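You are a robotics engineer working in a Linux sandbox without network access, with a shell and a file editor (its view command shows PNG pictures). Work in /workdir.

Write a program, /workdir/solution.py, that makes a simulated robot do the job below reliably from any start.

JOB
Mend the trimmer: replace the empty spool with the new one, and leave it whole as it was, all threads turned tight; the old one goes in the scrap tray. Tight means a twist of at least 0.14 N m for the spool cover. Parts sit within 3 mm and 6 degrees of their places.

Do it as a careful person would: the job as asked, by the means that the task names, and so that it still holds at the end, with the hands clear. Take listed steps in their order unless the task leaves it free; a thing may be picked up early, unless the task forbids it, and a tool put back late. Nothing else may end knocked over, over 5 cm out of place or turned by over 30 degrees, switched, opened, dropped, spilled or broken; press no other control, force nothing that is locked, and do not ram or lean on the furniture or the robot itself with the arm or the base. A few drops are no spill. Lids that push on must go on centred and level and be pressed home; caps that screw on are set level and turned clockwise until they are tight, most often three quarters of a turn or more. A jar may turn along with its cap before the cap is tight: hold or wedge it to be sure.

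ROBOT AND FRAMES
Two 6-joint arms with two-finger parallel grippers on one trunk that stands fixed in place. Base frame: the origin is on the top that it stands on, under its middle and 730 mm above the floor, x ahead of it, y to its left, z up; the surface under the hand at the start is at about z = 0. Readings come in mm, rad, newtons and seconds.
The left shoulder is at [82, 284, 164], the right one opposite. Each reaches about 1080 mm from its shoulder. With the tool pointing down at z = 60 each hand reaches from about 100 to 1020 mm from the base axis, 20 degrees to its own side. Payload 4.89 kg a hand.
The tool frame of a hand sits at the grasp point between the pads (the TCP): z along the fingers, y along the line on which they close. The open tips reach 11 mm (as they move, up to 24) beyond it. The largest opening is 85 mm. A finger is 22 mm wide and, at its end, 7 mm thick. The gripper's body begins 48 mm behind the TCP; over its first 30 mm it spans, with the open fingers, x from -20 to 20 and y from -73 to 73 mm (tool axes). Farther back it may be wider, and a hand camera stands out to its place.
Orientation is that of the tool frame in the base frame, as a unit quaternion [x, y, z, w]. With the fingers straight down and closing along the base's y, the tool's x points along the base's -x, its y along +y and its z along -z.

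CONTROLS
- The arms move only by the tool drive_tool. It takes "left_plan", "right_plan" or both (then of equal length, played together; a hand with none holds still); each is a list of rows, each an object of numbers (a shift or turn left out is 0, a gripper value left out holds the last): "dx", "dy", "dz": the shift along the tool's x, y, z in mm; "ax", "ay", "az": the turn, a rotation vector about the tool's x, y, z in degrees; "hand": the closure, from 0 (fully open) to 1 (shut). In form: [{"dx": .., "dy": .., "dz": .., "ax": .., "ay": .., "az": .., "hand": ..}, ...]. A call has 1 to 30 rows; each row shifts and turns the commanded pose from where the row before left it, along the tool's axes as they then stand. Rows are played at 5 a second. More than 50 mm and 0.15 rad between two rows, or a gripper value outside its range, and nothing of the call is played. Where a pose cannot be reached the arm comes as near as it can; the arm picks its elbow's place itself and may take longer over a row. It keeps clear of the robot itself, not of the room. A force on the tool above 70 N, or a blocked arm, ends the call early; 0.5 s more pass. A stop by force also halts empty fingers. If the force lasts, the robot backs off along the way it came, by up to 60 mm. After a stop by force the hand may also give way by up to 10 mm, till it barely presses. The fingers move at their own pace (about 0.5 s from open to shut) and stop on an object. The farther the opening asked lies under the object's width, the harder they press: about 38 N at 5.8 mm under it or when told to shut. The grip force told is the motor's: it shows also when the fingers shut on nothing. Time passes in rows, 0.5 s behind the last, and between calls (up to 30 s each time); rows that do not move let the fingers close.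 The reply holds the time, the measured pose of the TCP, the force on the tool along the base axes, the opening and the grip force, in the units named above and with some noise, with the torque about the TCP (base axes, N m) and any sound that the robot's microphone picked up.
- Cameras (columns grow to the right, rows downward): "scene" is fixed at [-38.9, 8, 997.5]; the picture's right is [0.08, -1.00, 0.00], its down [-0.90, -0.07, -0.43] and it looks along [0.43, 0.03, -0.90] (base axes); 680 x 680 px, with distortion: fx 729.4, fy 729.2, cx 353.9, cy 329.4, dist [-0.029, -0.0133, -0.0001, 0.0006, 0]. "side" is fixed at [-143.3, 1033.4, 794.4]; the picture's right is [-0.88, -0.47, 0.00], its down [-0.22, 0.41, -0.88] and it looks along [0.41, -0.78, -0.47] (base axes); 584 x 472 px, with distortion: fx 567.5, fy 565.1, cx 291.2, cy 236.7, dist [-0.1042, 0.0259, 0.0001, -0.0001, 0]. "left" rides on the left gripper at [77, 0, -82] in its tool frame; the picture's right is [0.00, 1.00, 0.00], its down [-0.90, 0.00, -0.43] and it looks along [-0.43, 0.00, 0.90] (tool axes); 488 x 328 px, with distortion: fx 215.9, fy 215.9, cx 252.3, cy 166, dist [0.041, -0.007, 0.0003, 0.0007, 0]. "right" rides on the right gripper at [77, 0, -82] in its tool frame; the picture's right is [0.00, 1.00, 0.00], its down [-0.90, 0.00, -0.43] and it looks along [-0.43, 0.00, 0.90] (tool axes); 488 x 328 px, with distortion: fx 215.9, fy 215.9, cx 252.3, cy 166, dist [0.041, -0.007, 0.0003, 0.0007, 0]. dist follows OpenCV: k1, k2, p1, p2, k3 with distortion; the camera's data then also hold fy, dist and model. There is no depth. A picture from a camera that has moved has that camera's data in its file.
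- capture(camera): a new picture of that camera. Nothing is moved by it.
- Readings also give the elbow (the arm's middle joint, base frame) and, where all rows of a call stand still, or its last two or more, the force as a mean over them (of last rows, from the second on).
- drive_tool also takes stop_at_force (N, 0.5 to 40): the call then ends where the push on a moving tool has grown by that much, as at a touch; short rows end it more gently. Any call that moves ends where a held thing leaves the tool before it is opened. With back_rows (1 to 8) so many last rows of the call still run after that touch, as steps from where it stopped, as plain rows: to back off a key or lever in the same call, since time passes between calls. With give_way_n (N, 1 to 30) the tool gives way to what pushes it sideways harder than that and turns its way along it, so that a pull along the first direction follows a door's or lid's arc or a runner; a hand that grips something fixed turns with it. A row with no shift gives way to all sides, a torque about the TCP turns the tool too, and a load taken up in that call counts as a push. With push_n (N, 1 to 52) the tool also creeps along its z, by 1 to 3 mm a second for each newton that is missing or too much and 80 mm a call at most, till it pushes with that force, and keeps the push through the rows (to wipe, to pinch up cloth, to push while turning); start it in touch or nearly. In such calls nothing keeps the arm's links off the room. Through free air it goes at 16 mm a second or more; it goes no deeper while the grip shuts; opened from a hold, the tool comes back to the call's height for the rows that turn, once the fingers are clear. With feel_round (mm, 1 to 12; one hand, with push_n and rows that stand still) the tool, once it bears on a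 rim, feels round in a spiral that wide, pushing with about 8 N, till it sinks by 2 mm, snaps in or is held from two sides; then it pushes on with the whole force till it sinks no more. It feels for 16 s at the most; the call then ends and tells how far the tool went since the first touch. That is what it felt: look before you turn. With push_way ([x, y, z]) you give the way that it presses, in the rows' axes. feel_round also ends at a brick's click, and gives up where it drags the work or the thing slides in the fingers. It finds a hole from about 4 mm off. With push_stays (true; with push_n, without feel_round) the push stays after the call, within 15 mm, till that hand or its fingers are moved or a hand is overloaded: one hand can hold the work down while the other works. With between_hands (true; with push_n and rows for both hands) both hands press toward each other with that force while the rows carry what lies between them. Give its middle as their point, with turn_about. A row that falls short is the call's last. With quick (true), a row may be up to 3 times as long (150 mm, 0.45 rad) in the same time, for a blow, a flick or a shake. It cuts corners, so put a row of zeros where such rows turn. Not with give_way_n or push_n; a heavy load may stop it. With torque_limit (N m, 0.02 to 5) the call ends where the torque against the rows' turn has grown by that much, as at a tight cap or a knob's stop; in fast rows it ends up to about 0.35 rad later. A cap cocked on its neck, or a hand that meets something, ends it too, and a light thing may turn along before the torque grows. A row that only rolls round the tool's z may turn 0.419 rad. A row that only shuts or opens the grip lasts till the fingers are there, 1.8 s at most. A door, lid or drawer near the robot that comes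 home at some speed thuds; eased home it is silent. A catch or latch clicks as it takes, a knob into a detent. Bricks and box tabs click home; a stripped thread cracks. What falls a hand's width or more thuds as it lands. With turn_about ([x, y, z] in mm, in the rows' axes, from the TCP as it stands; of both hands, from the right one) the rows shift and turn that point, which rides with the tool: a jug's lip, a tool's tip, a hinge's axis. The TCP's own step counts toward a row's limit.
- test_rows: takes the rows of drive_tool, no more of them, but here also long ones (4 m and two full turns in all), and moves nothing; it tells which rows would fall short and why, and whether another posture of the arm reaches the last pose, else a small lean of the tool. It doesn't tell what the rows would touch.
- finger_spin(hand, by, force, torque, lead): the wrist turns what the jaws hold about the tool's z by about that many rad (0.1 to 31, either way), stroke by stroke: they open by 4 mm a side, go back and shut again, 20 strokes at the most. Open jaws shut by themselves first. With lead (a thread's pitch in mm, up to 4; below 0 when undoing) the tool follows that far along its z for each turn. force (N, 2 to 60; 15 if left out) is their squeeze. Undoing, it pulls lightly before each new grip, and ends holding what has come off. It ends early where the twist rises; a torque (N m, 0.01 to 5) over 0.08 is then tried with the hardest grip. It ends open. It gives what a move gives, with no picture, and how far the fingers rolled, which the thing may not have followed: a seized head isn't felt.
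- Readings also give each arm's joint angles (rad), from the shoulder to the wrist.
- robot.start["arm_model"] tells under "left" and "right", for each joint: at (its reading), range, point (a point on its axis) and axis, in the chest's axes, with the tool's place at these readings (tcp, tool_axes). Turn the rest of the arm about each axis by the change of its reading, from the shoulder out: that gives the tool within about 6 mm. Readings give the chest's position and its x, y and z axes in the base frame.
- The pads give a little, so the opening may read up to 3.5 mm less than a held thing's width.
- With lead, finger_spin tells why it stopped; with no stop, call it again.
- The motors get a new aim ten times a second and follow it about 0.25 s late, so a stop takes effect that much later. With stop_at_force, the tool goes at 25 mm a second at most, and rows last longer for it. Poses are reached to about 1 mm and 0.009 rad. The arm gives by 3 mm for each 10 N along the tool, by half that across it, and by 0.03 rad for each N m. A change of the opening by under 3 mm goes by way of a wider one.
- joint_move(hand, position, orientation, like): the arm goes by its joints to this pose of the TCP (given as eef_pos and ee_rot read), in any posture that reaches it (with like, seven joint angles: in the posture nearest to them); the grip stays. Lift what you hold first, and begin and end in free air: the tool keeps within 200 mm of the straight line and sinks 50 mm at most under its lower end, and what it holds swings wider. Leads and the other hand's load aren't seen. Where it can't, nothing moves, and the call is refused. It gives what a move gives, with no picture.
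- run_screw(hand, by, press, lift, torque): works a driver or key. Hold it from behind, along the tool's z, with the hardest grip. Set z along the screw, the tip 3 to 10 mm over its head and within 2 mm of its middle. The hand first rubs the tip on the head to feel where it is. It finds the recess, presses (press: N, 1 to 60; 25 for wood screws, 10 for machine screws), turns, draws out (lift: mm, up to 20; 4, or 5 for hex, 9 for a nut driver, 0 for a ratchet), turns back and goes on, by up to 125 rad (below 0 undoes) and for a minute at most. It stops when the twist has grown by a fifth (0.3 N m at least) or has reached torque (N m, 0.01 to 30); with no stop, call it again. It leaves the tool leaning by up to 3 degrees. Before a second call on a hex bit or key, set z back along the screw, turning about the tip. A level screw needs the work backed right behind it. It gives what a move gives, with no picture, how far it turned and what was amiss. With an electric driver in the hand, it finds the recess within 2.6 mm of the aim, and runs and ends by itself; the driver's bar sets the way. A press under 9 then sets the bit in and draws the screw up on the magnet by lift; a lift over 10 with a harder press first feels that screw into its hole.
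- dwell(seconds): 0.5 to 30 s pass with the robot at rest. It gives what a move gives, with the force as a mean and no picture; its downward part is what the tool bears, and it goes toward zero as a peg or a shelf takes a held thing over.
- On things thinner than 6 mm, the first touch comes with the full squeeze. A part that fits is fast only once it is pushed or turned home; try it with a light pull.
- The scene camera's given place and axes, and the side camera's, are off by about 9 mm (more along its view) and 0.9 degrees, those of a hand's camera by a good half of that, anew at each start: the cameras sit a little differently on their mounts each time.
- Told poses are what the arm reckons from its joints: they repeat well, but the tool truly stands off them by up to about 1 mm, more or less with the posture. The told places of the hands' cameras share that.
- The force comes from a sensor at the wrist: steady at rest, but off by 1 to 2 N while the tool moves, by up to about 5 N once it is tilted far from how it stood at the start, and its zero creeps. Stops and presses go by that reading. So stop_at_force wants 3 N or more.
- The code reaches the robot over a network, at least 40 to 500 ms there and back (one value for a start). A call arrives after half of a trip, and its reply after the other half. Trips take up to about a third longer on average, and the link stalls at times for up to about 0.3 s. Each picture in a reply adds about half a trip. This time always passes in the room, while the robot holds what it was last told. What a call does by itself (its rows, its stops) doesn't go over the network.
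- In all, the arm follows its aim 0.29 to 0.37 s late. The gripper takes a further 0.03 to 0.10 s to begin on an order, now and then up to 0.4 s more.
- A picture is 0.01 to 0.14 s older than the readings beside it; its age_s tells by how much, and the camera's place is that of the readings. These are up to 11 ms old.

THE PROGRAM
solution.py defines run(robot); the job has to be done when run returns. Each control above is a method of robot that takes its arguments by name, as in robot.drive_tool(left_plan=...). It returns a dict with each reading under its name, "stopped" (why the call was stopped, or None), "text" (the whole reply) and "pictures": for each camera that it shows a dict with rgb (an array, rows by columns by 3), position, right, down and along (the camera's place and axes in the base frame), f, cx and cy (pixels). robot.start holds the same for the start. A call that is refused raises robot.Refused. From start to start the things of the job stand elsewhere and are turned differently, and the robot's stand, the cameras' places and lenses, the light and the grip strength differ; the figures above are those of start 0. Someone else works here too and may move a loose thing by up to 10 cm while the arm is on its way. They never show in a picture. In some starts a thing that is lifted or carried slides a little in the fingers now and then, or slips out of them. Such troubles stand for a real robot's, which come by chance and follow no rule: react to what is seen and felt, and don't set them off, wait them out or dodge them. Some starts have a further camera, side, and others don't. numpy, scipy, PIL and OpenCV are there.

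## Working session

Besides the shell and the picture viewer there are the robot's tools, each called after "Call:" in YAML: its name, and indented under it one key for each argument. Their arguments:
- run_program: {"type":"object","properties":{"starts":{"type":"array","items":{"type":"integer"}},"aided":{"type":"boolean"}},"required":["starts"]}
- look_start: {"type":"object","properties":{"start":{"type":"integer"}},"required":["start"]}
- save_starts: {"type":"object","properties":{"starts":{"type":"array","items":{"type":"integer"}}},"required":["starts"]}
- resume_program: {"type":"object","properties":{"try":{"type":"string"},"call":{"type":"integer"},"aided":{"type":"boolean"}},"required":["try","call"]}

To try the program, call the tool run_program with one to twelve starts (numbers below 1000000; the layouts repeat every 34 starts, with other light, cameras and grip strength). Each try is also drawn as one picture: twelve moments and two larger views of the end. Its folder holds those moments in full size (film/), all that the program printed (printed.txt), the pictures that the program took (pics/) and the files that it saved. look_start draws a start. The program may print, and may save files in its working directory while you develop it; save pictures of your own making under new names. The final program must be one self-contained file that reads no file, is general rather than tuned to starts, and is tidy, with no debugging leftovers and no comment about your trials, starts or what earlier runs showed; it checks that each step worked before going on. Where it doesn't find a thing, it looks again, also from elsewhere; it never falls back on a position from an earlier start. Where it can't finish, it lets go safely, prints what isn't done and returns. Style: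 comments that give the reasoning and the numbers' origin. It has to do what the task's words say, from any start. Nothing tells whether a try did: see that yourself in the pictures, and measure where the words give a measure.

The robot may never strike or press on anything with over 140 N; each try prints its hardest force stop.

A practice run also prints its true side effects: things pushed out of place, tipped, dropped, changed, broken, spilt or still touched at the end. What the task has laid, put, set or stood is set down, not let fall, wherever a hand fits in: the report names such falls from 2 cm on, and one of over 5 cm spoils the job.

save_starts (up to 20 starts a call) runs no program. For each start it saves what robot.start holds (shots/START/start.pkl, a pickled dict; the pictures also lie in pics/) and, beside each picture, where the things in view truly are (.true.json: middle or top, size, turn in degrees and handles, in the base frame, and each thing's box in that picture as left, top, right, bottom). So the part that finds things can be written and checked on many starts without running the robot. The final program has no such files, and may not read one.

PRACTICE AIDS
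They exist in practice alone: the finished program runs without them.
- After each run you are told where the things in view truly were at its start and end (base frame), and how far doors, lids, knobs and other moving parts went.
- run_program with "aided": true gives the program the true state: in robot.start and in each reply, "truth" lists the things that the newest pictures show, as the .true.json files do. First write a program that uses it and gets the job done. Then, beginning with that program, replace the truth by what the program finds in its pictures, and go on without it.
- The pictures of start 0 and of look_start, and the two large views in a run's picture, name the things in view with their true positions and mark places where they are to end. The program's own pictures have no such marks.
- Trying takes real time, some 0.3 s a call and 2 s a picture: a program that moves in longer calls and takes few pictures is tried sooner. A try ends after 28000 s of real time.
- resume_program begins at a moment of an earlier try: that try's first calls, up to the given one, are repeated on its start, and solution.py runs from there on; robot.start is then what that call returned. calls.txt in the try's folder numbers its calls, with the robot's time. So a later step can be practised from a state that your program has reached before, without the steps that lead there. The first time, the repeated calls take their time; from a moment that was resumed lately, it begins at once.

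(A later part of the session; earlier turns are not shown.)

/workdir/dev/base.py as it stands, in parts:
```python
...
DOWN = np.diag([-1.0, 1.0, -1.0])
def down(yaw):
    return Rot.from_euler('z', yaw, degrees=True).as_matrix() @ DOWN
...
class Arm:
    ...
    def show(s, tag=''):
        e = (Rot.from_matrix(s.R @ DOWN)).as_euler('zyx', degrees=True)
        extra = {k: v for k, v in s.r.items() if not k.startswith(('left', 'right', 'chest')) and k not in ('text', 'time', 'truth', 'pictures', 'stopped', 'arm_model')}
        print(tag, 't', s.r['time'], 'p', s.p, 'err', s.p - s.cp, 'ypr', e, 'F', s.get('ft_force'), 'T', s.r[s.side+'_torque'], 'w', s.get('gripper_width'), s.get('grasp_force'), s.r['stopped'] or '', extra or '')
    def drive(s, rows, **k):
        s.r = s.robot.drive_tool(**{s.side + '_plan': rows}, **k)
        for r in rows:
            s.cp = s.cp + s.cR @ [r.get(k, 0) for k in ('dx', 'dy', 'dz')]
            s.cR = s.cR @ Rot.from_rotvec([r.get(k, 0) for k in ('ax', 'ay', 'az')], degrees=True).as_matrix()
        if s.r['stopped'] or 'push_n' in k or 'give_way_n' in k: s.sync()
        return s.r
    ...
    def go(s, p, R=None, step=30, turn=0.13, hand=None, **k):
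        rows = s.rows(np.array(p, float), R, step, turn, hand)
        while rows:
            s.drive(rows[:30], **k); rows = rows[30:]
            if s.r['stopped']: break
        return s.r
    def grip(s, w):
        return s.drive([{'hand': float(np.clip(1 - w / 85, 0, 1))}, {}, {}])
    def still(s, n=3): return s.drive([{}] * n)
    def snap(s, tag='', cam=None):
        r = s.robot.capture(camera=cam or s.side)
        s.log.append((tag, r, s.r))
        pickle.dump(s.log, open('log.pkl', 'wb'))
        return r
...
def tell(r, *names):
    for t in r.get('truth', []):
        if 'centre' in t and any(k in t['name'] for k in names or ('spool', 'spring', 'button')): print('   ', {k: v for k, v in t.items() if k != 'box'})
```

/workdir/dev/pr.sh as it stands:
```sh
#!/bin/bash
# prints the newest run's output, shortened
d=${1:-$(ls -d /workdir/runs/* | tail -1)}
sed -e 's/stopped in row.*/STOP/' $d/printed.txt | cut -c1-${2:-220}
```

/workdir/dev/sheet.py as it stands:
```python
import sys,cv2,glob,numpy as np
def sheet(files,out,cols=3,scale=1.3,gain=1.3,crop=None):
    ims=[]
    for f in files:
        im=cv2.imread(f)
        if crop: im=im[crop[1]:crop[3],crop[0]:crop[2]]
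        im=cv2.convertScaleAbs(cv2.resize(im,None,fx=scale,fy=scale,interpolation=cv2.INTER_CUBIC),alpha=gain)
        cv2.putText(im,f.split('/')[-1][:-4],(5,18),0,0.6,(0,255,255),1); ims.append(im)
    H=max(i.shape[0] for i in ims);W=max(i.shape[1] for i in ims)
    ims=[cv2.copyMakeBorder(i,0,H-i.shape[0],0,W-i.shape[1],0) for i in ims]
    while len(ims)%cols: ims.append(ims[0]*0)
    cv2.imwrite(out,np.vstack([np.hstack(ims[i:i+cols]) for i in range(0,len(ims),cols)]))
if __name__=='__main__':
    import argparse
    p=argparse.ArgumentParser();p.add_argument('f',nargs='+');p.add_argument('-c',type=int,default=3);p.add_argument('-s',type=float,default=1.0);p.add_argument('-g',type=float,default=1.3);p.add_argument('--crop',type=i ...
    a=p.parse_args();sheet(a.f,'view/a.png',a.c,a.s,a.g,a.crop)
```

View /workdir/view/a.png

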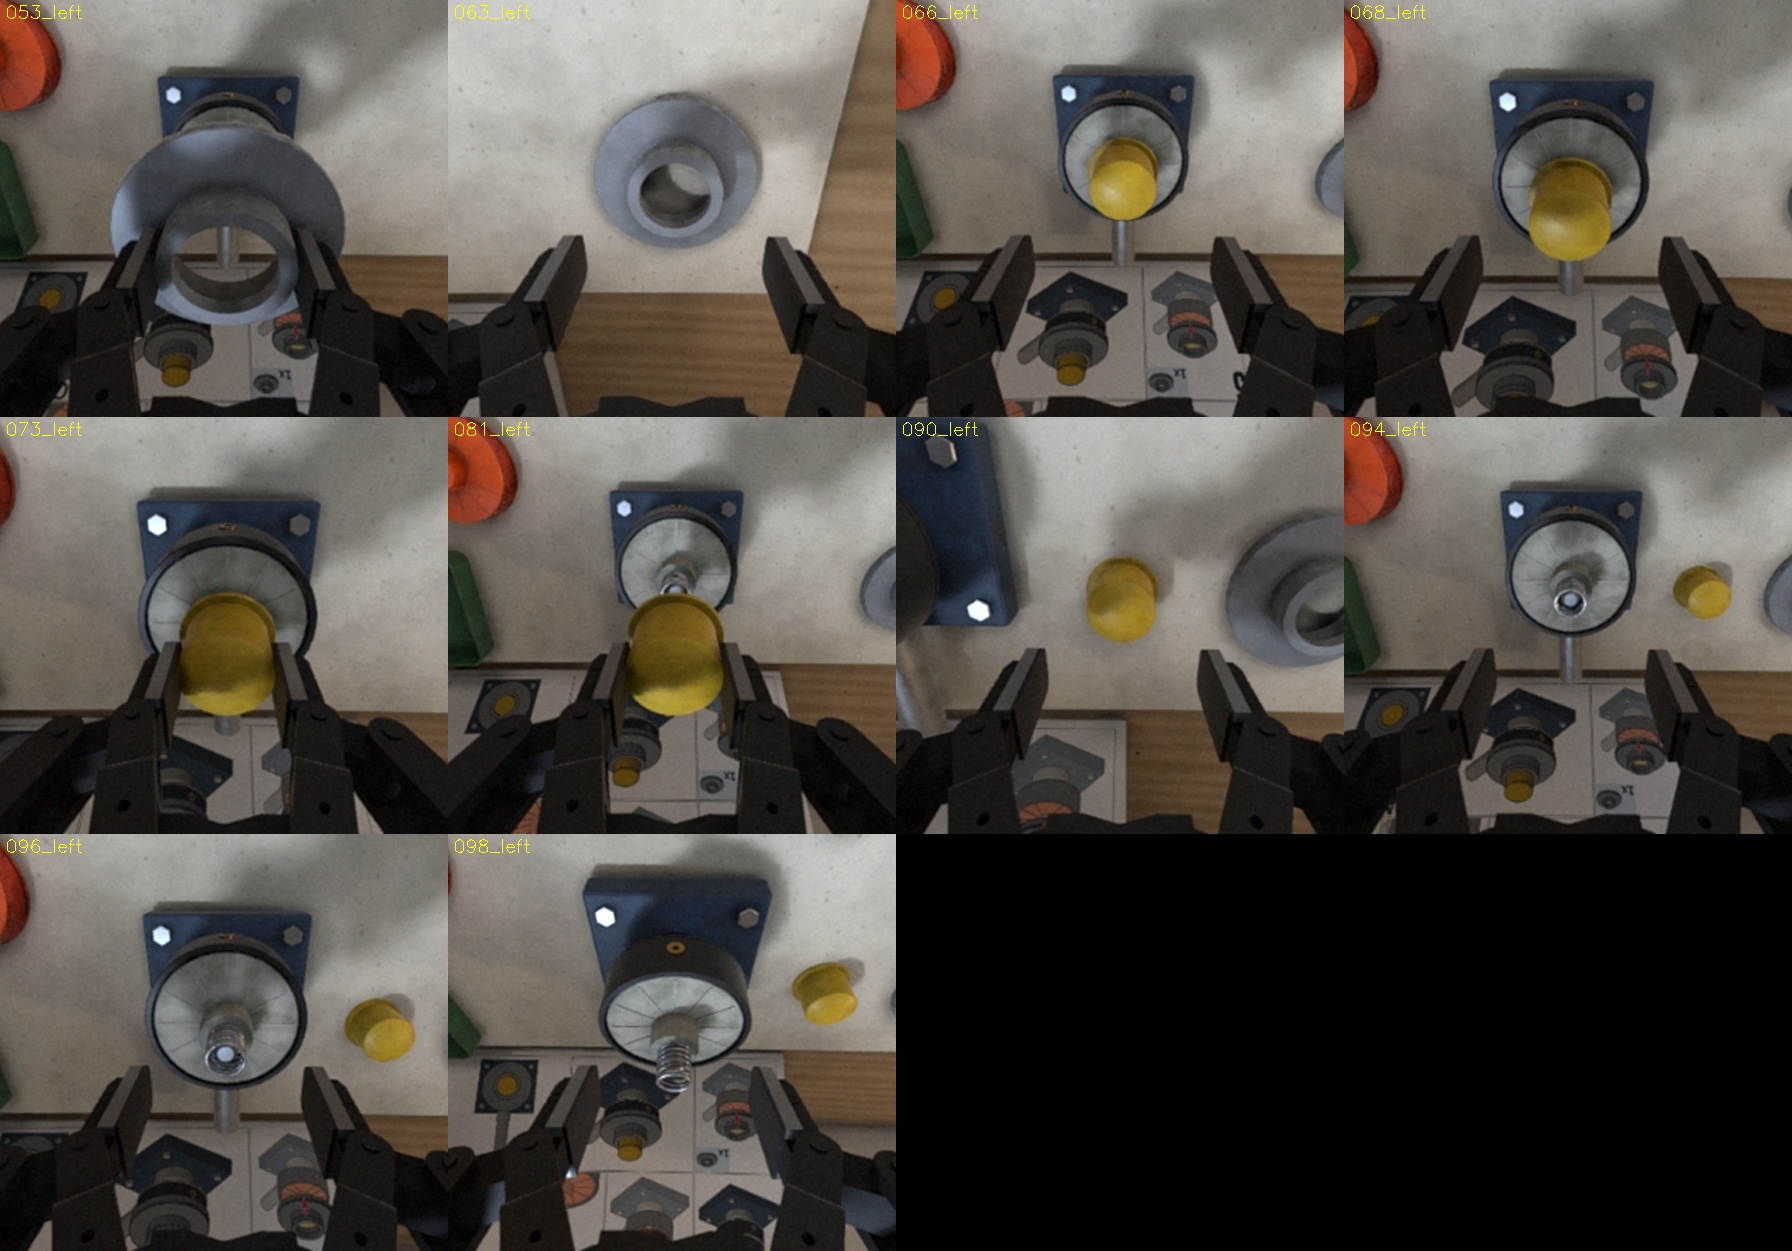

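```bash
cd /workdir; sed -i "s/if not k.startswith(('left', 'right', 'chest'))/if not k.startswith(('left', 'right', 'chest', 'stopped'))/; s/s.r\['stopped'\] or '', extra/(s.r['stopped'] or '')[:90].replace('the force on the tool changed by as much as was asked', 'F'), extra/" dev/base.py; cat > dev/e3.py <<'E'
def run(robot):
    a = Arm(robot, 'left')
    x, y = 359, 130
    a.grip(45); a.go([x, y, 143]); a.show(); a.grip(0); a.show('spring'); tell(a.snap(), 'spring')
    for i in range(3):
        a.go(a.cp + [0, 0, 8], step=3); a.show('lift')
    a.go([x, y, 200]); a.snap()
    a.go([290, 280, 200]); a.go([290, 280, 50]); a.still(); a.show()
    a.go([290, 280, 30], step=2, stop_at_force=4); a.show('set'); a.still(); a.show()
    a.grip(45); a.go([290, 280, 80]); tell(a.snap(), 'spring'); a.go([290, 280, 180])
    a.go([x, y, 180]); a.go([x, y, 150]); a.snap()
    a.go([x, y, 135]); a.go([x, y, 110], step=2, stop_at_force=4); a.show('flange')
    a.go(a.cp + [0, 0, 4]); a.grip(0); a.show('spool'); a.snap()
    for i in range(7):
        a.go(a.cp + [0, 0, 10], step=3); a.show('lift')
    a.go([x, y, 220]); tell(a.snap(), 'empty')
    a.go([425, -145, 220]); a.go([425, -145, 85]); a.show()
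    a.go([425, -145, 60], step=2, stop_at_force=4); a.show('set')
    a.grip(50); a.go([425, -145, 130]); tell(a.snap(), 'empty'); a.go([425, -145, 200])
    a.grip(85); a.go([x, y, 200]); a.snap(); a.go([x, y, 160]); a.snap()
    a.go([x - 40, y, 170], Rot.from_euler('y', -25, degrees=True).as_matrix() @ DOWN); a.snap()
    a.go([x + 20, y, 170], Rot.from_euler('y', 20, degrees=True).as_matrix() @ DOWN); a.snap()
    a.go([x, y, 200], DOWN)
E
cat dev/base.py dev/e3.py > solution.py; tail -1 runs/007_start0/calls.txt
```

```text
82 148.6 s drive_tool
```

Call:
resume_program:
  try: "runs/007_start0"
  call: 82
  aided: true

```text
start 0: the program ran to its end; ended at 213 s after 52 calls; force stops 0; side effects: none; picture: runs/008_start0/film.png
truly, at the start (base frame, mm): new spool middle [290.0, -59.0, 35.0], turned 31.0 degrees; bump button middle [360.0, 130.0, 129.0], turned -90.0 degrees; spool cover middle [360.0, 130.0, 107.0], turned -90.0 degrees; scrap tray top [425.0, -145.0, 16.0], turned 90.0 degrees; scrap tray middle [425.0, -145.0, 27.0], turned -90.0 degrees; grease tin middle [670.0, -290.0, 31.0], turned -90.0 degrees; leaflet middle [619.0, 52.0, 133.0], turned -90.0 degrees; hand cleaner tin middle [660.0, -410.0, 50.0], turned -90.0 degrees; blue t-shirt middle [333.0, -453.0, 48.0], its own corners (two of the hem, then the upper outer ends) [[427.0, -444.0, 8.0], [323.0, -472.0, 6.0], [414.0, -324.0, 16.0], [402.0, -512.0, 5.0]], the middle of its top edge [223.0, -420.0, 9.0], 12% lying open; trimmer head middle [395.0, 130.0, 72.0], turned -90.0 degrees; washing basket middle [325.0, -430.0, 43.0], turned -90.0 degrees
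truly, at the end (base frame, mm): new spool middle [290.0, -59.0, 35.0], turned 31.0 degrees; coil spring middle [291.0, 279.0, 23.0], turned -90.0 degrees; bump button middle [399.0, 259.0, 31.0], turned -90.0 degrees; spool cover middle [400.0, 379.0, 28.0], turned 90.0 degrees; empty spool middle [425.0, -144.0, 39.0], turned -90.0 degrees; scrap tray top [425.0, -145.0, 16.0], turned 90.0 degrees; trimmer head middle [394.0, 130.0, 72.0], turned -90.0 degrees; cream work board middle [365.0, 130.0, 6.0], turned -90.0 degrees; leaflet middle [619.0, 52.0, 133.0], turned -90.0 degrees; scrap tray middle [425.0, -145.0, 27.0], turned -90.0 degrees; grease tin middle [670.0, -290.0, 31.0], turned -90.0 degrees; hand cleaner tin middle [660.0, -410.0, 50.0], turned -90.0 degrees; blue t-shirt middle [333.0, -453.0, 48.0], its own corners (two of the hem, then the upper outer ends) [[427.0, -444.0, 8.0], [323.0, -472.0, 6.0], [414.0, -324.0, 16.0], [402.0, -512.0, 5.0]], the middle of its top edge [223.0, -420.0, 9.0], 12% lying open; washing basket middle [325.0, -430.0, 43.0], turned -90.0 degrees
 167.5] err [-0.4 -0.3  0.5] ypr [ 0.12  0.34 -0.23] F [ 0.1  0.5 -0.7] T [-0.05, 0.02, -0.02] w 20.0 38.1  
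 t 162.8 p [290.  279.5  50.1] err [ 0.  -0.5  0.1] ypr [ 0.    0.23 -0.23] F [0.  0.4 0.3] T [-0.04, -0.01, 0.01] w 20.0 38.2  
set t 165.0 p [290.4 279.6  39. ] err [0. 0. 0.] ypr [ 0.    0.23 -0.23] F [0.1 0.  1.1] T [0.02, 0.02, 0.02] w 20.0 37.7 stopped in row 8 (left hand): F; the c 
 t 166.3 p [290.4 279.6  39. ] err [0. 0. 0.] ypr [ 0.    0.23 -0.23] F [0.2 0.1 0.9] T [0.01, 0.02, 0.01] w 20.0 38.2  
    {'name': 'coil spring', 'centre': [291.0, 279.0, 23.0], 'size': [20.0, 19.0, 22.0], 'yaw': -90.0, 'tilt': 0, 'foot_top_z': [12.0, 34.0]}
flange t 177.1 p [359.6 129.3 119.7] err [0. 0. 0.] ypr [ 0.    0.23 -0.11] F [-0.5 -0.4  1.3] T [0.05, -0.07, 0.01] w 44.8 0.0 stopped in row 10 (left hand): F; the  
spool t 179.5 p [359.7 129.8 124. ] err [0.1 0.5 0.3] ypr [ 0.11  0.23 -0.11] F [-1.   0.1  2.8] T [-0.02, -0.03, 0.01] w 30.1 38.1  
lift t 181.1 p [359.2 130.  134.1] err [-0.4  0.7  0.4] ypr [ 0.11  0.23 -0.11] F [-0.1 -0.1 -0.7] T [0.01, -0.01, -0.01] w 30.1 38.0  
lift t 182.6 p [359.2 130.  143.6] err [-0.4  0.7 -0.1] ypr [ 0.11  0.23 -0.11] F [-0.5 -0.8 -0.4] T [0.13, -0.06, -0.01] w 30.1 38.2  
lift t 184.1 p [359.  130.  153.9] err [-0.6  0.7  0.2] ypr [ 0.11  0.23 -0.11] F [-0.2 -0.1 -0.8] T [0.04, -0.01, -0.02] w 30.1 37.5  
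lift t 185.6 p [359.2 129.8 163.7] err [-0.4  0.5  0. ] ypr [ 0.11  0.23 -0.11] F [-0.5  0.3 -1.1] T [-0.02, -0.08, 0.0] w 30.1 37.1  
lift t 187.1 p [359.  130.  173.9] err [-0.6  0.7  0.2] ypr [ 0.11  0.23 -0.11] F [-0.3  0.4 -0.4] T [-0.06, -0.04, -0.01] w 30.1 37.8  
lift t 188.6 p [359.2 130.  183.6] err [-0.4  0.7 -0.1] ypr [ 0.11  0.23 -0.11] F [-0.1  0.4 -0.9] T [-0.04, -0.03, -0.02] w 30.1 37.6  
lift t 190.1 p [359.1 130.1 194.3] err [-0.5  0.8  0.6] ypr [ 0.11  0.23 -0.11] F [ 0.   0.1 -1.4] T [0.0, -0.01, -0.02] w 30.1 37.6  
    {'name': 'empty spool', 'centre': [359.0, 131.0, 189.0], 'size': [85.0, 85.0, 46.0], 'yaw': -90.0, 'tilt': 0, 'foot_top_z': [166.0, 212.0]}
 t 195.5 p [ 425.7 -143.7   85.6] err [0.7 1.3 0.6] ypr [ 0.11  0.23 -0.11] F [ 0.3 -0.2  0.1] T [0.05, 0.04, 0.02] w 30.1 37.9  
set t 198.3 p [ 425.7 -143.9   69.9] err [0. 0. 0.] ypr [ 0.11  0.23 -0.11] F [-0.2  0.2  0.6] T [0.01, -0.05, 0.0] w 30.1 37.6 stopped in row 11 (left hand): F; the  
    {'name': 'empty spool', 'centre': [425.0, -144.0, 39.0], 'size': [85.0, 85.0, 46.0], 'yaw': -90.0, 'tilt': 0, 'foot_top_z': [16.0, 62.0]}
```

```bash
cd /workdir; python3 dev/sheet.py $(ls runs/008_start0/pics/*left.png | tail -11) -s 1.7 -c 4 --crop 130 50 380 290
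```

```text
(no output)
```

View /workdir/view/a.png

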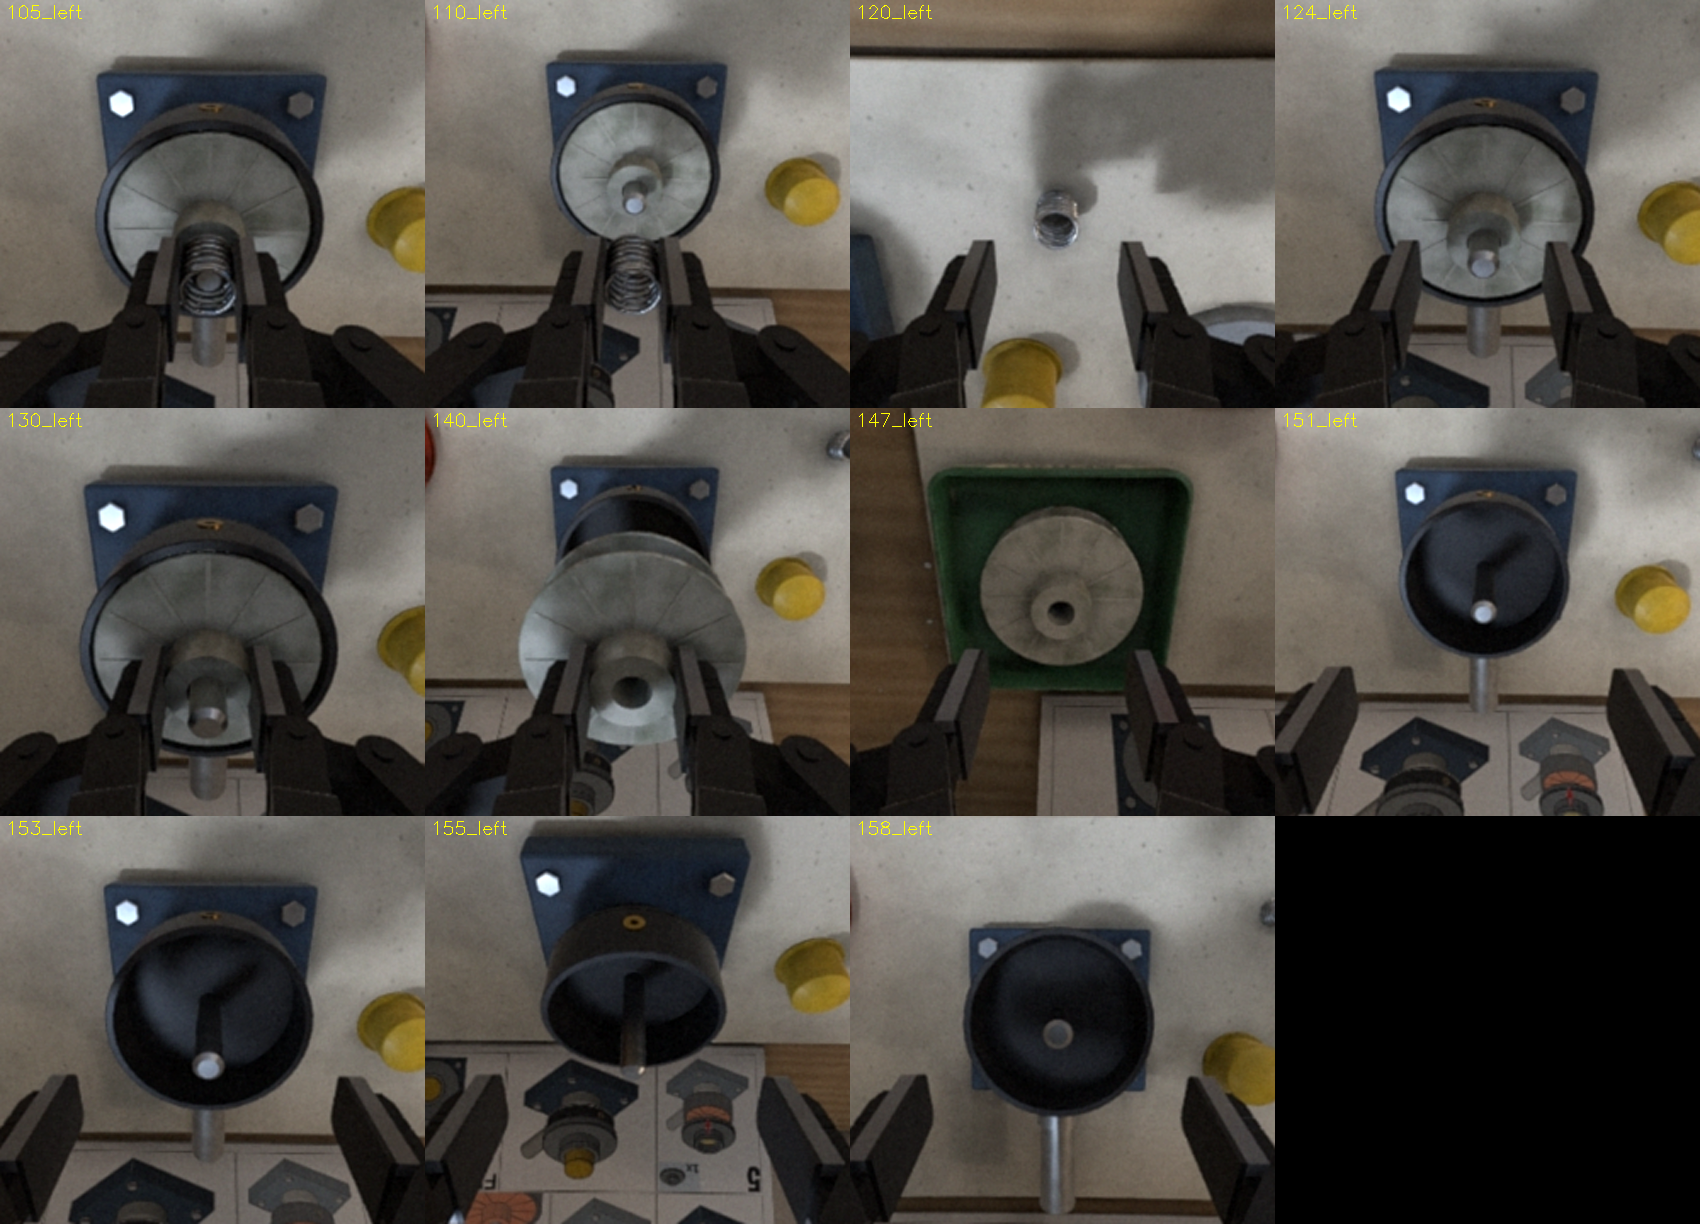

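```bash
cd /workdir; cat >> dev/base.py <<'E'
def exact(a, p, R=None):
    p = np.array(p, float)
    a.go(p, R)
    for i in range(3):
        e = a.p - p
        if np.abs(e[:2]).max() < 0.45: break
        a.go(a.cp - e * 0.8)
E
cat > dev/e3.py <<'E'
def run(robot):
    a = Arm(robot, 'left')
    x, y = 359, 130
    def press(z, tag):
        a.go([a.cp[0], a.cp[1], z], step=4, stop_at_force=5); a.show(tag)
    a.grip(55); a.go([290, -59, 200]); exact(a, [290, -59, 66]); a.grip(0); a.show('spool'); a.go([290, -59, 205]); a.snap()
    a.go([x, y, 205]); exact(a, [x, y, 192]); a.show(); press(115, 'spool in'); a.grip(45); a.go([x, y, 180]); tell(a.snap(), 'new')
    a.go([291, 279, 180]); exact(a, [291, 279, 39.5]); a.grip(0); a.show('spring'); a.go([291, 279, 180]); a.go([x, y, 180]); exact(a, [x, y, 165]); press(135, 'spring in')
    a.grip(60); a.go([x, y, 190]); tell(a.snap(), 'spring')
    a.go([399, 259, 190]); exact(a, [399, 259, 53]); a.grip(0); a.show('button'); a.go([399, 259, 200]); a.go([x, y, 200]); exact(a, [x, y, 186]); press(140, 'button in')
    a.grip(75); a.go([x, y, 200]); tell(a.snap(), 'button')
    a.go([400, 379, 200]); exact(a, [400, 379, 46.5]); a.grip(0); a.show('cover'); a.go([400, 379, 200]); a.go([x, y, 200]); a.go([x, y, 200], down(135)); exact(a, [x, y, 188]); press(120, 'cover on')
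    tell(a.snap(), 'cover')
E
cat dev/base.py dev/e3.py > solution.py; tail -1 runs/008_start0/calls.txt
```

```text
134 213.3 s drive_tool
```

Call:
resume_program:
  try: "runs/008_start0"
  call: 134
  aided: true

```text
start 0: the program ran to its end; ended at 291 s after 52 calls; force stops 0; side effects: head cover is still touched; picture: runs/009_start0/film.png
truly, at the start (base frame, mm): new spool middle [290.0, -59.0, 35.0], turned 31.0 degrees; bump button middle [360.0, 130.0, 129.0], turned -90.0 degrees; spool cover middle [360.0, 130.0, 107.0], turned -90.0 degrees; scrap tray top [425.0, -145.0, 16.0], turned 90.0 degrees; scrap tray middle [425.0, -145.0, 27.0], turned -90.0 degrees; grease tin middle [670.0, -290.0, 31.0], turned -90.0 degrees; leaflet middle [619.0, 52.0, 133.0], turned -90.0 degrees; hand cleaner tin middle [660.0, -410.0, 50.0], turned -90.0 degrees; blue t-shirt middle [333.0, -453.0, 48.0], its own corners (two of the hem, then the upper outer ends) [[427.0, -444.0, 8.0], [323.0, -472.0, 6.0], [414.0, -324.0, 16.0], [402.0, -512.0, 5.0]], the middle of its top edge [223.0, -420.0, 9.0], 12% lying open; trimmer head middle [395.0, 130.0, 72.0], turned -90.0 degrees; washing basket middle [325.0, -430.0, 43.0], turned -90.0 degrees
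truly, at the end (base frame, mm): new spool middle [359.0, 130.0, 93.0], turned 32.0 degrees; coil spring middle [359.0, 129.0, 127.0], turned -90.0 degrees; bump button middle [359.0, 130.0, 129.0], turned -90.0 degrees; spool cover middle [359.0, 130.0, 112.0], turned -135.0 degrees; empty spool middle [425.0, -144.0, 39.0], turned -90.0 degrees; scrap tray top [425.0, -145.0, 16.0], turned 90.0 degrees; trimmer head middle [394.0, 130.0, 72.0], turned -90.0 degrees; cream work board middle [365.0, 130.0, 6.0], turned -90.0 degrees; leaflet middle [619.0, 52.0, 133.0], turned -90.0 degrees; scrap tray middle [425.0, -145.0, 27.0], turned -90.0 degrees; grease tin middle [670.0, -290.0, 31.0], turned -90.0 degrees; hand cleaner tin middle [660.0, -410.0, 50.0], turned -90.0 degrees; blue t-shirt middle [333.0, -453.0, 48.0], its own corners (two of the hem, then the upper outer ends) [[427.0, -444.0, 8.0], [323.0, -472.0, 6.0], [414.0, -324.0, 16.0], [402.0, -512.0, 5.0]], the middle of its top edge [223.0, -420.0, 9.0], 12% lying open; washing basket middle [325.0, -430.0, 43.0], turned -90.0 degrees
spool t 220.9 p [290.3 -58.9  66.3] err [ 0.38  0.74 -0.66] ypr [ 0.    0.   -0.23] F [0.1 1.2 0. ] T [-0.17, -0.06, 0.01] w 29.1 37.6  
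 t 228.4 p [359.2 130.8 192.8] err [-0.28  1.12  0.64] ypr [ 0.    0.   -0.23] F [-0.4 -0.2 -1.1] T [0.04, -0.07, 0.0] w 29.1 36.6  
spool in t 232.9 p [359.5 130.3 124.1] err [0. 0. 0.] ypr [ 0.    0.   -0.23] F [-0.3  0.1  0.9] T [0.01, -0.07, 0.0] w 29.1 37.2 stopped in row 20 (left hand): F; the  
    {'name': 'new spool', 'centre': [360.0, 130.0, 93.0], 'size': [85.0, 85.0, 46.0], 'yaw': 32.0, 'tilt': 0, 'foot_top_z': [70.0, 116.0]}
spring t 240.8 p [291.1 278.8  40. ] err [ 0.1 -0.2  0.5] ypr [ 0.    0.   -0.23] F [-0.7  0.6  0.4] T [-0.07, -0.09, 0.0] w 20.0 38.0  
spring in t 247.4 p [358.6 129.3 144. ] err [0. 0. 0.] ypr [ 0.    0.   -0.23] F [-0.1  0.3  1.4] T [-0.04, -0.02, 0.0] w 20.0 38.1 stopped in row 8 (left hand): F; the c 
    {'name': 'coil spring', 'centre': [359.0, 129.0, 127.0], 'size': [20.0, 19.0, 22.0], 'yaw': -90.0, 'tilt': 0, 'foot_top_z': [116.0, 138.0]}
button t 257.9 p [399.5 258.5  53. ] err [0.18 0.78 0.24] ypr [ 0.    0.   -0.23] F [0.  0.4 0.3] T [-0.04, 0.01, 0.0] w 40.0 37.9  
button in t 265.0 p [359.4 129.9 151.1] err [0. 0. 0.] ypr [ 0.    0.   -0.23] F [-0.1  0.8  0.7] T [-0.13, -0.03, 0.02] w 40.0 38.1 stopped in row 11 (left hand): F; the  
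    {'name': 'bump button', 'centre': [359.0, 130.0, 129.0], 'size': [48.0, 48.0, 38.0], 'yaw': -90.0, 'tilt': 0, 'foot_top_z': [110.0, 148.0]}
cover t 275.5 p [399.9 378.8  46.5] err [0.14 1.24 0.96] ypr [ 0.    0.   -0.23] F [-0.3 -0.6  0.2] T [0.11, -0.08, -0.01] w 56.0 37.7  
cover on t 291.1 p [359.5 129.8 129.9] err [0. 0. 0.] ypr [134.97   0.11   0.04] F [-0.9  0.2  1.2] T [0.06, -0.1, 0.02] w 56.0 37.8 stopped in row 17 (left hand): F; the  
    {'name': 'spool cover', 'centre': [359.0, 130.0, 112.0], 'size': [103.0, 103.0, 32.0], 'yaw': -135.0, 'tilt': 0, 'foot_top_z': [96.0, 128.0]}
```

```bash
cd /workdir; cat > dev/e3.py <<'E'
def run(robot):
    a = Arm(robot, 'left')
    a.show()
    tot = 0
    a.go(a.cp + [0, 0, -1])
    for k in range(4):
        for i in range(9):
            a.drive([{'az': 10.0, 'dz': 3 / 36}] * 3 + [{}] * 2, torque_limit=0.1); tot += 30; a.show(str(tot))
            if a.r['stopped']: break
        tell(a.snap(), 'cover', 'head')
        if a.r['stopped']: break
        a.grip(66); a.drive([{'az': -22.5}] * 12); a.grip(0); a.show('regrip')
    a.still(); a.show()
    for i in range(16):
        a.drive([{'az': 2.5}] * 2 + [{}] * 3); a.show(f'+{5*(i+1)}')
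        if i % 4 == 3: tell(a.snap(), 'cover', 'head')
    a.grip(75); a.go(a.cp + [0, 0, 80])
E
cat dev/base.py dev/e3.py > solution.py; tail -1 runs/009_start0/calls.txt
```

```text
186 291.2 s capture
```

Call:
resume_program:
  try: "runs/009_start0"
  call: 186
  aided: true

```text
start 0: the program ran to its end; ended at 361 s after 47 calls; force stops 0; side effects: none; picture: runs/010_start0/film.png
truly, at the start (base frame, mm): new spool middle [290.0, -59.0, 35.0], turned 31.0 degrees; bump button middle [360.0, 130.0, 129.0], turned -90.0 degrees; spool cover middle [360.0, 130.0, 107.0], turned -90.0 degrees; scrap tray top [425.0, -145.0, 16.0], turned 90.0 degrees; scrap tray middle [425.0, -145.0, 27.0], turned -90.0 degrees; grease tin middle [670.0, -290.0, 31.0], turned -90.0 degrees; leaflet middle [619.0, 52.0, 133.0], turned -90.0 degrees; hand cleaner tin middle [660.0, -410.0, 50.0], turned -90.0 degrees; blue t-shirt middle [333.0, -453.0, 48.0], its own corners (two of the hem, then the upper outer ends) [[427.0, -444.0, 8.0], [323.0, -472.0, 6.0], [414.0, -324.0, 16.0], [402.0, -512.0, 5.0]], the middle of its top edge [223.0, -420.0, 9.0], 12% lying open; trimmer head middle [395.0, 130.0, 72.0], turned -90.0 degrees; washing basket middle [325.0, -430.0, 43.0], turned -90.0 degrees
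truly, at the end (base frame, mm): new spool middle [359.0, 129.0, 93.0], turned -18.0 degrees; coil spring middle [359.0, 128.0, 127.0], turned -140.0 degrees; bump button middle [359.0, 128.0, 129.0], turned -140.0 degrees; spool cover middle [359.0, 129.0, 107.0], turned -6.0 degrees; empty spool middle [425.0, -144.0, 39.0], turned -90.0 degrees; scrap tray top [425.0, -145.0, 16.0], turned 90.0 degrees; trimmer head middle [381.0, 102.0, 72.0], turned -140.0 degrees; cream work board middle [365.0, 130.0, 6.0], turned -90.0 degrees; leaflet middle [619.0, 52.0, 133.0], turned -90.0 degrees; scrap tray middle [425.0, -145.0, 27.0], turned -90.0 degrees; grease tin middle [670.0, -290.0, 31.0], turned -90.0 degrees; hand cleaner tin middle [660.0, -410.0, 50.0], turned -90.0 degrees; blue t-shirt middle [333.0, -453.0, 48.0], its own corners (two of the hem, then the upper outer ends) [[427.0, -444.0, 8.0], [323.0, -472.0, 6.0], [414.0, -324.0, 16.0], [402.0, -512.0, 5.0]], the middle of its top edge [223.0, -420.0, 9.0], 12% lying open; washing basket middle [325.0, -430.0, 43.0], turned -90.0 degrees
0.7 124. ] err [ 0.6  0.6 -0.3] ypr [-147.23    0.03    0.11] F [0.3 0.3 0.3] T [-0.07, -0.16, 0.93] w 54.7 35.1  
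+30 t 340.7 p [359.7 130.7 124. ] err [ 0.5  0.6 -0.3] ypr [-152.59    0.03    0.11] F [0.8 2.6 0.1] T [0.06, 0.03, 0.86] w 54.7 35.1  
+35 t 342.4 p [359.4 130.6 124. ] err [ 0.2  0.5 -0.3] ypr [-157.51   -0.11    0.02] F [0.3 2.3 0.1] T [0.09, -0.01, 0.83] w 54.7 35.2  
+40 t 344.1 p [359.6 130.8 124. ] err [ 0.4  0.7 -0.3] ypr [-162.28   -0.11    0.02] F [ 0.3 -0.3  0.3] T [0.03, -0.11, 0.79] w 55.2 34.9  
    {'name': 'spool cover', 'centre': [359.0, 130.0, 107.0], 'size': [103.0, 103.0, 32.0], 'yaw': 30.0, 'tilt': 0, 'foot_top_z': [91.0, 123.0]}
    {'name': 'trimmer head', 'centre': [393.0, 122.0, 72.0], 'size': [120.0, 180.0, 120.0], 'yaw': -104.0, 'tilt': 0, 'foot_top_z': [12.0, 132.0]}
+45 t 345.9 p [359.4 130.7 123.9] err [ 0.2  0.6 -0.4] ypr [-167.37    0.     -0.  ] F [ 2.  -0.2 -0.2] T [0.05, -0.28, 0.86] w 55.2 35.2  
+50 t 347.6 p [359.5 130.5 123.9] err [ 0.3  0.4 -0.4] ypr [-172.43    0.12    0.11] F [-0.6 -1.5 -0.3] T [-0.04, -0.06, 0.88] w 55.2 34.8  
+55 t 349.3 p [359.6 130.9 123.8] err [ 0.4  0.8 -0.5] ypr [-177.71    0.      0.11] F [ 2.8  0.9 -0.1] T [-0.08, -0.04, 0.79] w 55.2 35.1  
+60 t 351.0 p [359.3 130.4 123.8] err [ 0.1  0.3 -0.5] ypr [177.48  -0.11  -0.  ] F [-0.1 -0.5  0.3] T [0.02, -0.06, 0.64] w 55.2 34.6  
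    {'name': 'spool cover', 'centre': [359.0, 130.0, 107.0], 'size': [103.0, 103.0, 32.0], 'yaw': 11.0, 'tilt': 0, 'foot_top_z': [91.0, 123.0]}
    {'name': 'trimmer head', 'centre': [388.0, 111.0, 72.0], 'size': [120.0, 180.0, 120.0], 'yaw': -123.0, 'tilt': 0, 'foot_top_z': [12.0, 132.0]}
+65 t 352.8 p [359.6 130.8 123.8] err [ 0.4  0.7 -0.5] ypr [172.66  -0.01   0.11] F [0.  0.6 0.2] T [-0.01, 0.0, 0.94] w 55.2 35.4  
+70 t 354.5 p [359.3 130.7 123.7] err [ 0.1  0.6 -0.6] ypr [167.6   -0.01   0.11] F [-0.5  0.1 -0.4] T [0.02, -0.02, 0.95] w 55.2 35.2  
+75 t 356.2 p [359.5 130.8 123.8] err [ 0.3  0.7 -0.5] ypr [162.62   0.1    0.13] F [-0.6  0.2 -0.1] T [-0.03, 0.0, 0.86] w 55.2 34.9  
+80 t 357.3 p [359.1 129.  123.9] err [-0.1 -1.1 -0.4] ypr [160.3    0.11   0.02] F [2.2 1.9 0.1] T [-0.02, 0.01, 0.71] w 55.2 36.0  
    {'name': 'spool cover', 'centre': [359.0, 129.0, 107.0], 'size': [103.0, 103.0, 32.0], 'yaw': -6.0, 'tilt': 0, 'foot_top_z': [91.0, 123.0]}
    {'name': 'trimmer head', 'centre': [381.0, 102.0, 72.0], 'size': [120.0, 180.0, 120.0], 'yaw': -140.0, 'tilt': 0, 'foot_top_z': [12.0, 132.0]}
```

```bash
cd /workdir; dev/pr.sh | sed -e 's/err \[[^]]*\]//' -e "s/'size.*'yaw'/yaw/" | head -36 | cut -c1-190
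```

```text
 t 291.2 p [359.4 130.1 129.8]  ypr [134.97   0.11   0.04] F [-0.7  0.3  1.3] T [0.1, -0.09, 0.0] w 56.0 37.9  {'taken': ''}
30 t 293.8 p [359.3 130.1 129.5]  ypr [104.95   0.02   0.16] F [-1.5  0.6  2.8] T [0.01, -0.11, 0.04] w 56.0 37.5  
60 t 295.5 p [359.2 130.1 129.3]  ypr [75.05 -0.09  0.07] F [-1.5  0.4  2.6] T [0.05, -0.08, 0.04] w 56.0 37.7  
90 t 297.2 p [359.1 130.  129.3]  ypr [44.92  0.   -0.  ] F [-1.   0.9  3. ] T [-0.03, -0.02, 0.03] w 56.0 37.4  
120 t 298.9 p [359.  130.2 129.1]  ypr [15.06  0.   -0.  ] F [-0.8  0.1  2.9] T [0.09, 0.0, 0.02] w 56.0 38.1  
150 t 300.6 p [359.  130.3 128.8]  ypr [-15.06   0.    -0.  ] F [-1.2  0.6  3.4] T [0.0, -0.05, 0.04] w 56.0 37.7  
180 t 302.3 p [359.1 130.4 128.4]  ypr [-44.92   0.    -0.  ] F [-0.7  0.4  3.9] T [0.06, -0.01, 0.05] w 56.0 37.4  
210 t 304.0 p [359.2 130.5 128.1]  ypr [-75.05   0.    -0.  ] F [-0.8  0.5  3.2] T [0.0, 0.01, 0.05] w 56.0 38.0  
240 t 305.6 p [359.4 130.5 127.9]  ypr [-104.95    0.     -0.  ] F [-0.8  0.3  3. ] T [0.05, -0.03, 0.02] w 56.0 37.7  
270 t 307.3 p [359.6 130.3 127.3]  ypr [-134.97    0.11   -0.04] F [-0.2  0.4  3.7] T [0.01, 0.06, 0.04] w 56.0 37.6  
    {'name': 'spool cover', 'centre': [359.0, 130.0, 109.0], yaw: -45.0, 'tilt': 0, 'foot_top_z': [93.0, 125.0]}
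    {'name': 'trimmer head', 'centre': [394.0, 130.0, 72.0], yaw: -90.0, 'tilt': 0, 'foot_top_z': [12.0, 132.0]}
regrip t 314.1 p [359.4 130.2 126.3]  ypr [135.23   0.06   0.15] F [ 0.2 -0.2  0.2] T [0.06, 0.02, 0.02] w 56.0 37.9  
300 t 315.8 p [359.4 130.2 126.1]  ypr [105.11  -0.05   0.25] F [0.3 0.  0.2] T [0.03, 0.02, -0.01] w 56.0 37.5  
330 t 317.5 p [359.3 130.2 125.8]  ypr [75.3  -0.18  0.14] F [-0.6  0.8  0.1] T [-0.07, -0.09, -0.02] w 56.0 37.8  
360 t 319.2 p [358.9 130.1 125.7]  ypr [45.18 -0.21  0.09] F [-0.5  0.  -0.1] T [0.05, -0.09, -0.01] w 56.0 38.1  
390 t 320.9 p [358.9 130.1 125.4]  ypr [15.29 -0.24 -0.08] F [-0.6 -0.2  0.1] T [0.07, -0.11, -0.01] w 56.0 38.0  
420 t 322.6 p [359.  130.2 125.1]  ypr [-14.93  -0.21  -0.14] F [-0.6  0.6  3.2] T [-0.02, 0.01, 0.04] w 56.0 37.4  
450 t 324.3 p [359.1 130.2 124.9]  ypr [-45.18   0.04  -0.11] F [-1.3  0.6  3.1] T [-0.16, -0.08, 0.04] w 56.0 37.3  
480 t 326.0 p [359.1 130.2 124.6]  ypr [-75.05   0.16  -0.02] F [-1.1  0.3  4. ] T [0.04, -0.06, 0.04] w 56.0 37.8  
510 t 327.7 p [359.2 130.1 124.5]  ypr [-105.21    0.07    0.09] F [-0.7  0.3  3.3] T [0.05, -0.02, 0.04] w 56.0 37.4  
540 t 329.0 p [359.2 130.1 124.3]  ypr [-124.31    0.15    0.05] F [0.1 0.4 0.3] T [-0.05, -0.02, -0.19] w 56.0 37.0 STOP
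    {'name': 'spool cover', 'centre': [359.0, 130.0, 107.0], yaw: 56.0, 'tilt': 0, 'foot_top_z': [91.0, 123.0]}
    {'name': 'trimmer head', 'centre': [394.0, 130.0, 72.0], yaw: -90.0, 'tilt': 0, 'foot_top_z': [12.0, 132.0]}
 t 330.4 p [359.2 130.1 124.3]  ypr [-124.21    0.15    0.05] F [0.1 0.5 0.2] T [-0.03, -0.01, -0.19] w 56.0 37.5  
+5 t 332.1 p [359.2 130.1 124.3]  ypr [-128.41    0.15    0.05] F [-1.1  0.   0.4] T [0.03, -0.16, 0.23] w 56.0 37.5  
+10 t 333.8 p [359.2 130.1 124.3]  ypr [-133.59    0.05    0.11] F [-0.4  0.4  0.7] T [-0.05, -0.05, 0.23] w 56.0 37.8  
+15 t 335.5 p [359.4 130.2 124.2]  ypr [-137.55    0.04    0.11] F [-0.1  0.5  0. ] T [-0.01, -0.09, 0.91] w 56.0 37.9  
+20 t 337.2 p [359.5 130.3 124.3]  ypr [-143.02    0.04    0.11] F [-0.4  0.2  0.1] T [0.0, -0.11, 0.57] w 55.7 36.3  
    {'name': 'spool cover', 'centre': [359.0, 130.0, 107.0], yaw: 44.0, 'tilt': 0, 'foot_top_z': [91.0, 123.0]}
    {'name': 'trimmer head', 'centre': [394.0, 130.0, 72.0], yaw: -90.0, 'tilt': 0, 'foot_top_z': [12.0, 132.0]}
+25 t 339.0 p [359.8 130.7 124. ]  ypr [-147.23    0.03    0.11] F [0.3 0.3 0.3] T [-0.07, -0.16, 0.93] w 54.7 35.1  
+30 t 340.7 p [359.7 130.7 124. ]  ypr [-152.59    0.03    0.11] F [0.8 2.6 0.1] T [0.06, 0.03, 0.86] w 54.7 35.1  
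+35 t 342.4 p [359.4 130.6 124. ]  ypr [-157.51   -0.11    0.02] F [0.3 2.3 0.1] T [0.09, -0.01, 0.83] w 54.7 35.2  
+40 t 344.1 p [359.6 130.8 124. ]  ypr [-162.28   -0.11    0.02] F [ 0.3 -0.3  0.3] T [0.03, -0.11, 0.79] w 55.2 34.9  
    {'name': 'spool cover', 'centre': [359.0, 130.0, 107.0], yaw: 30.0, 'tilt': 0, 'foot_top_z': [91.0, 123.0]}
```

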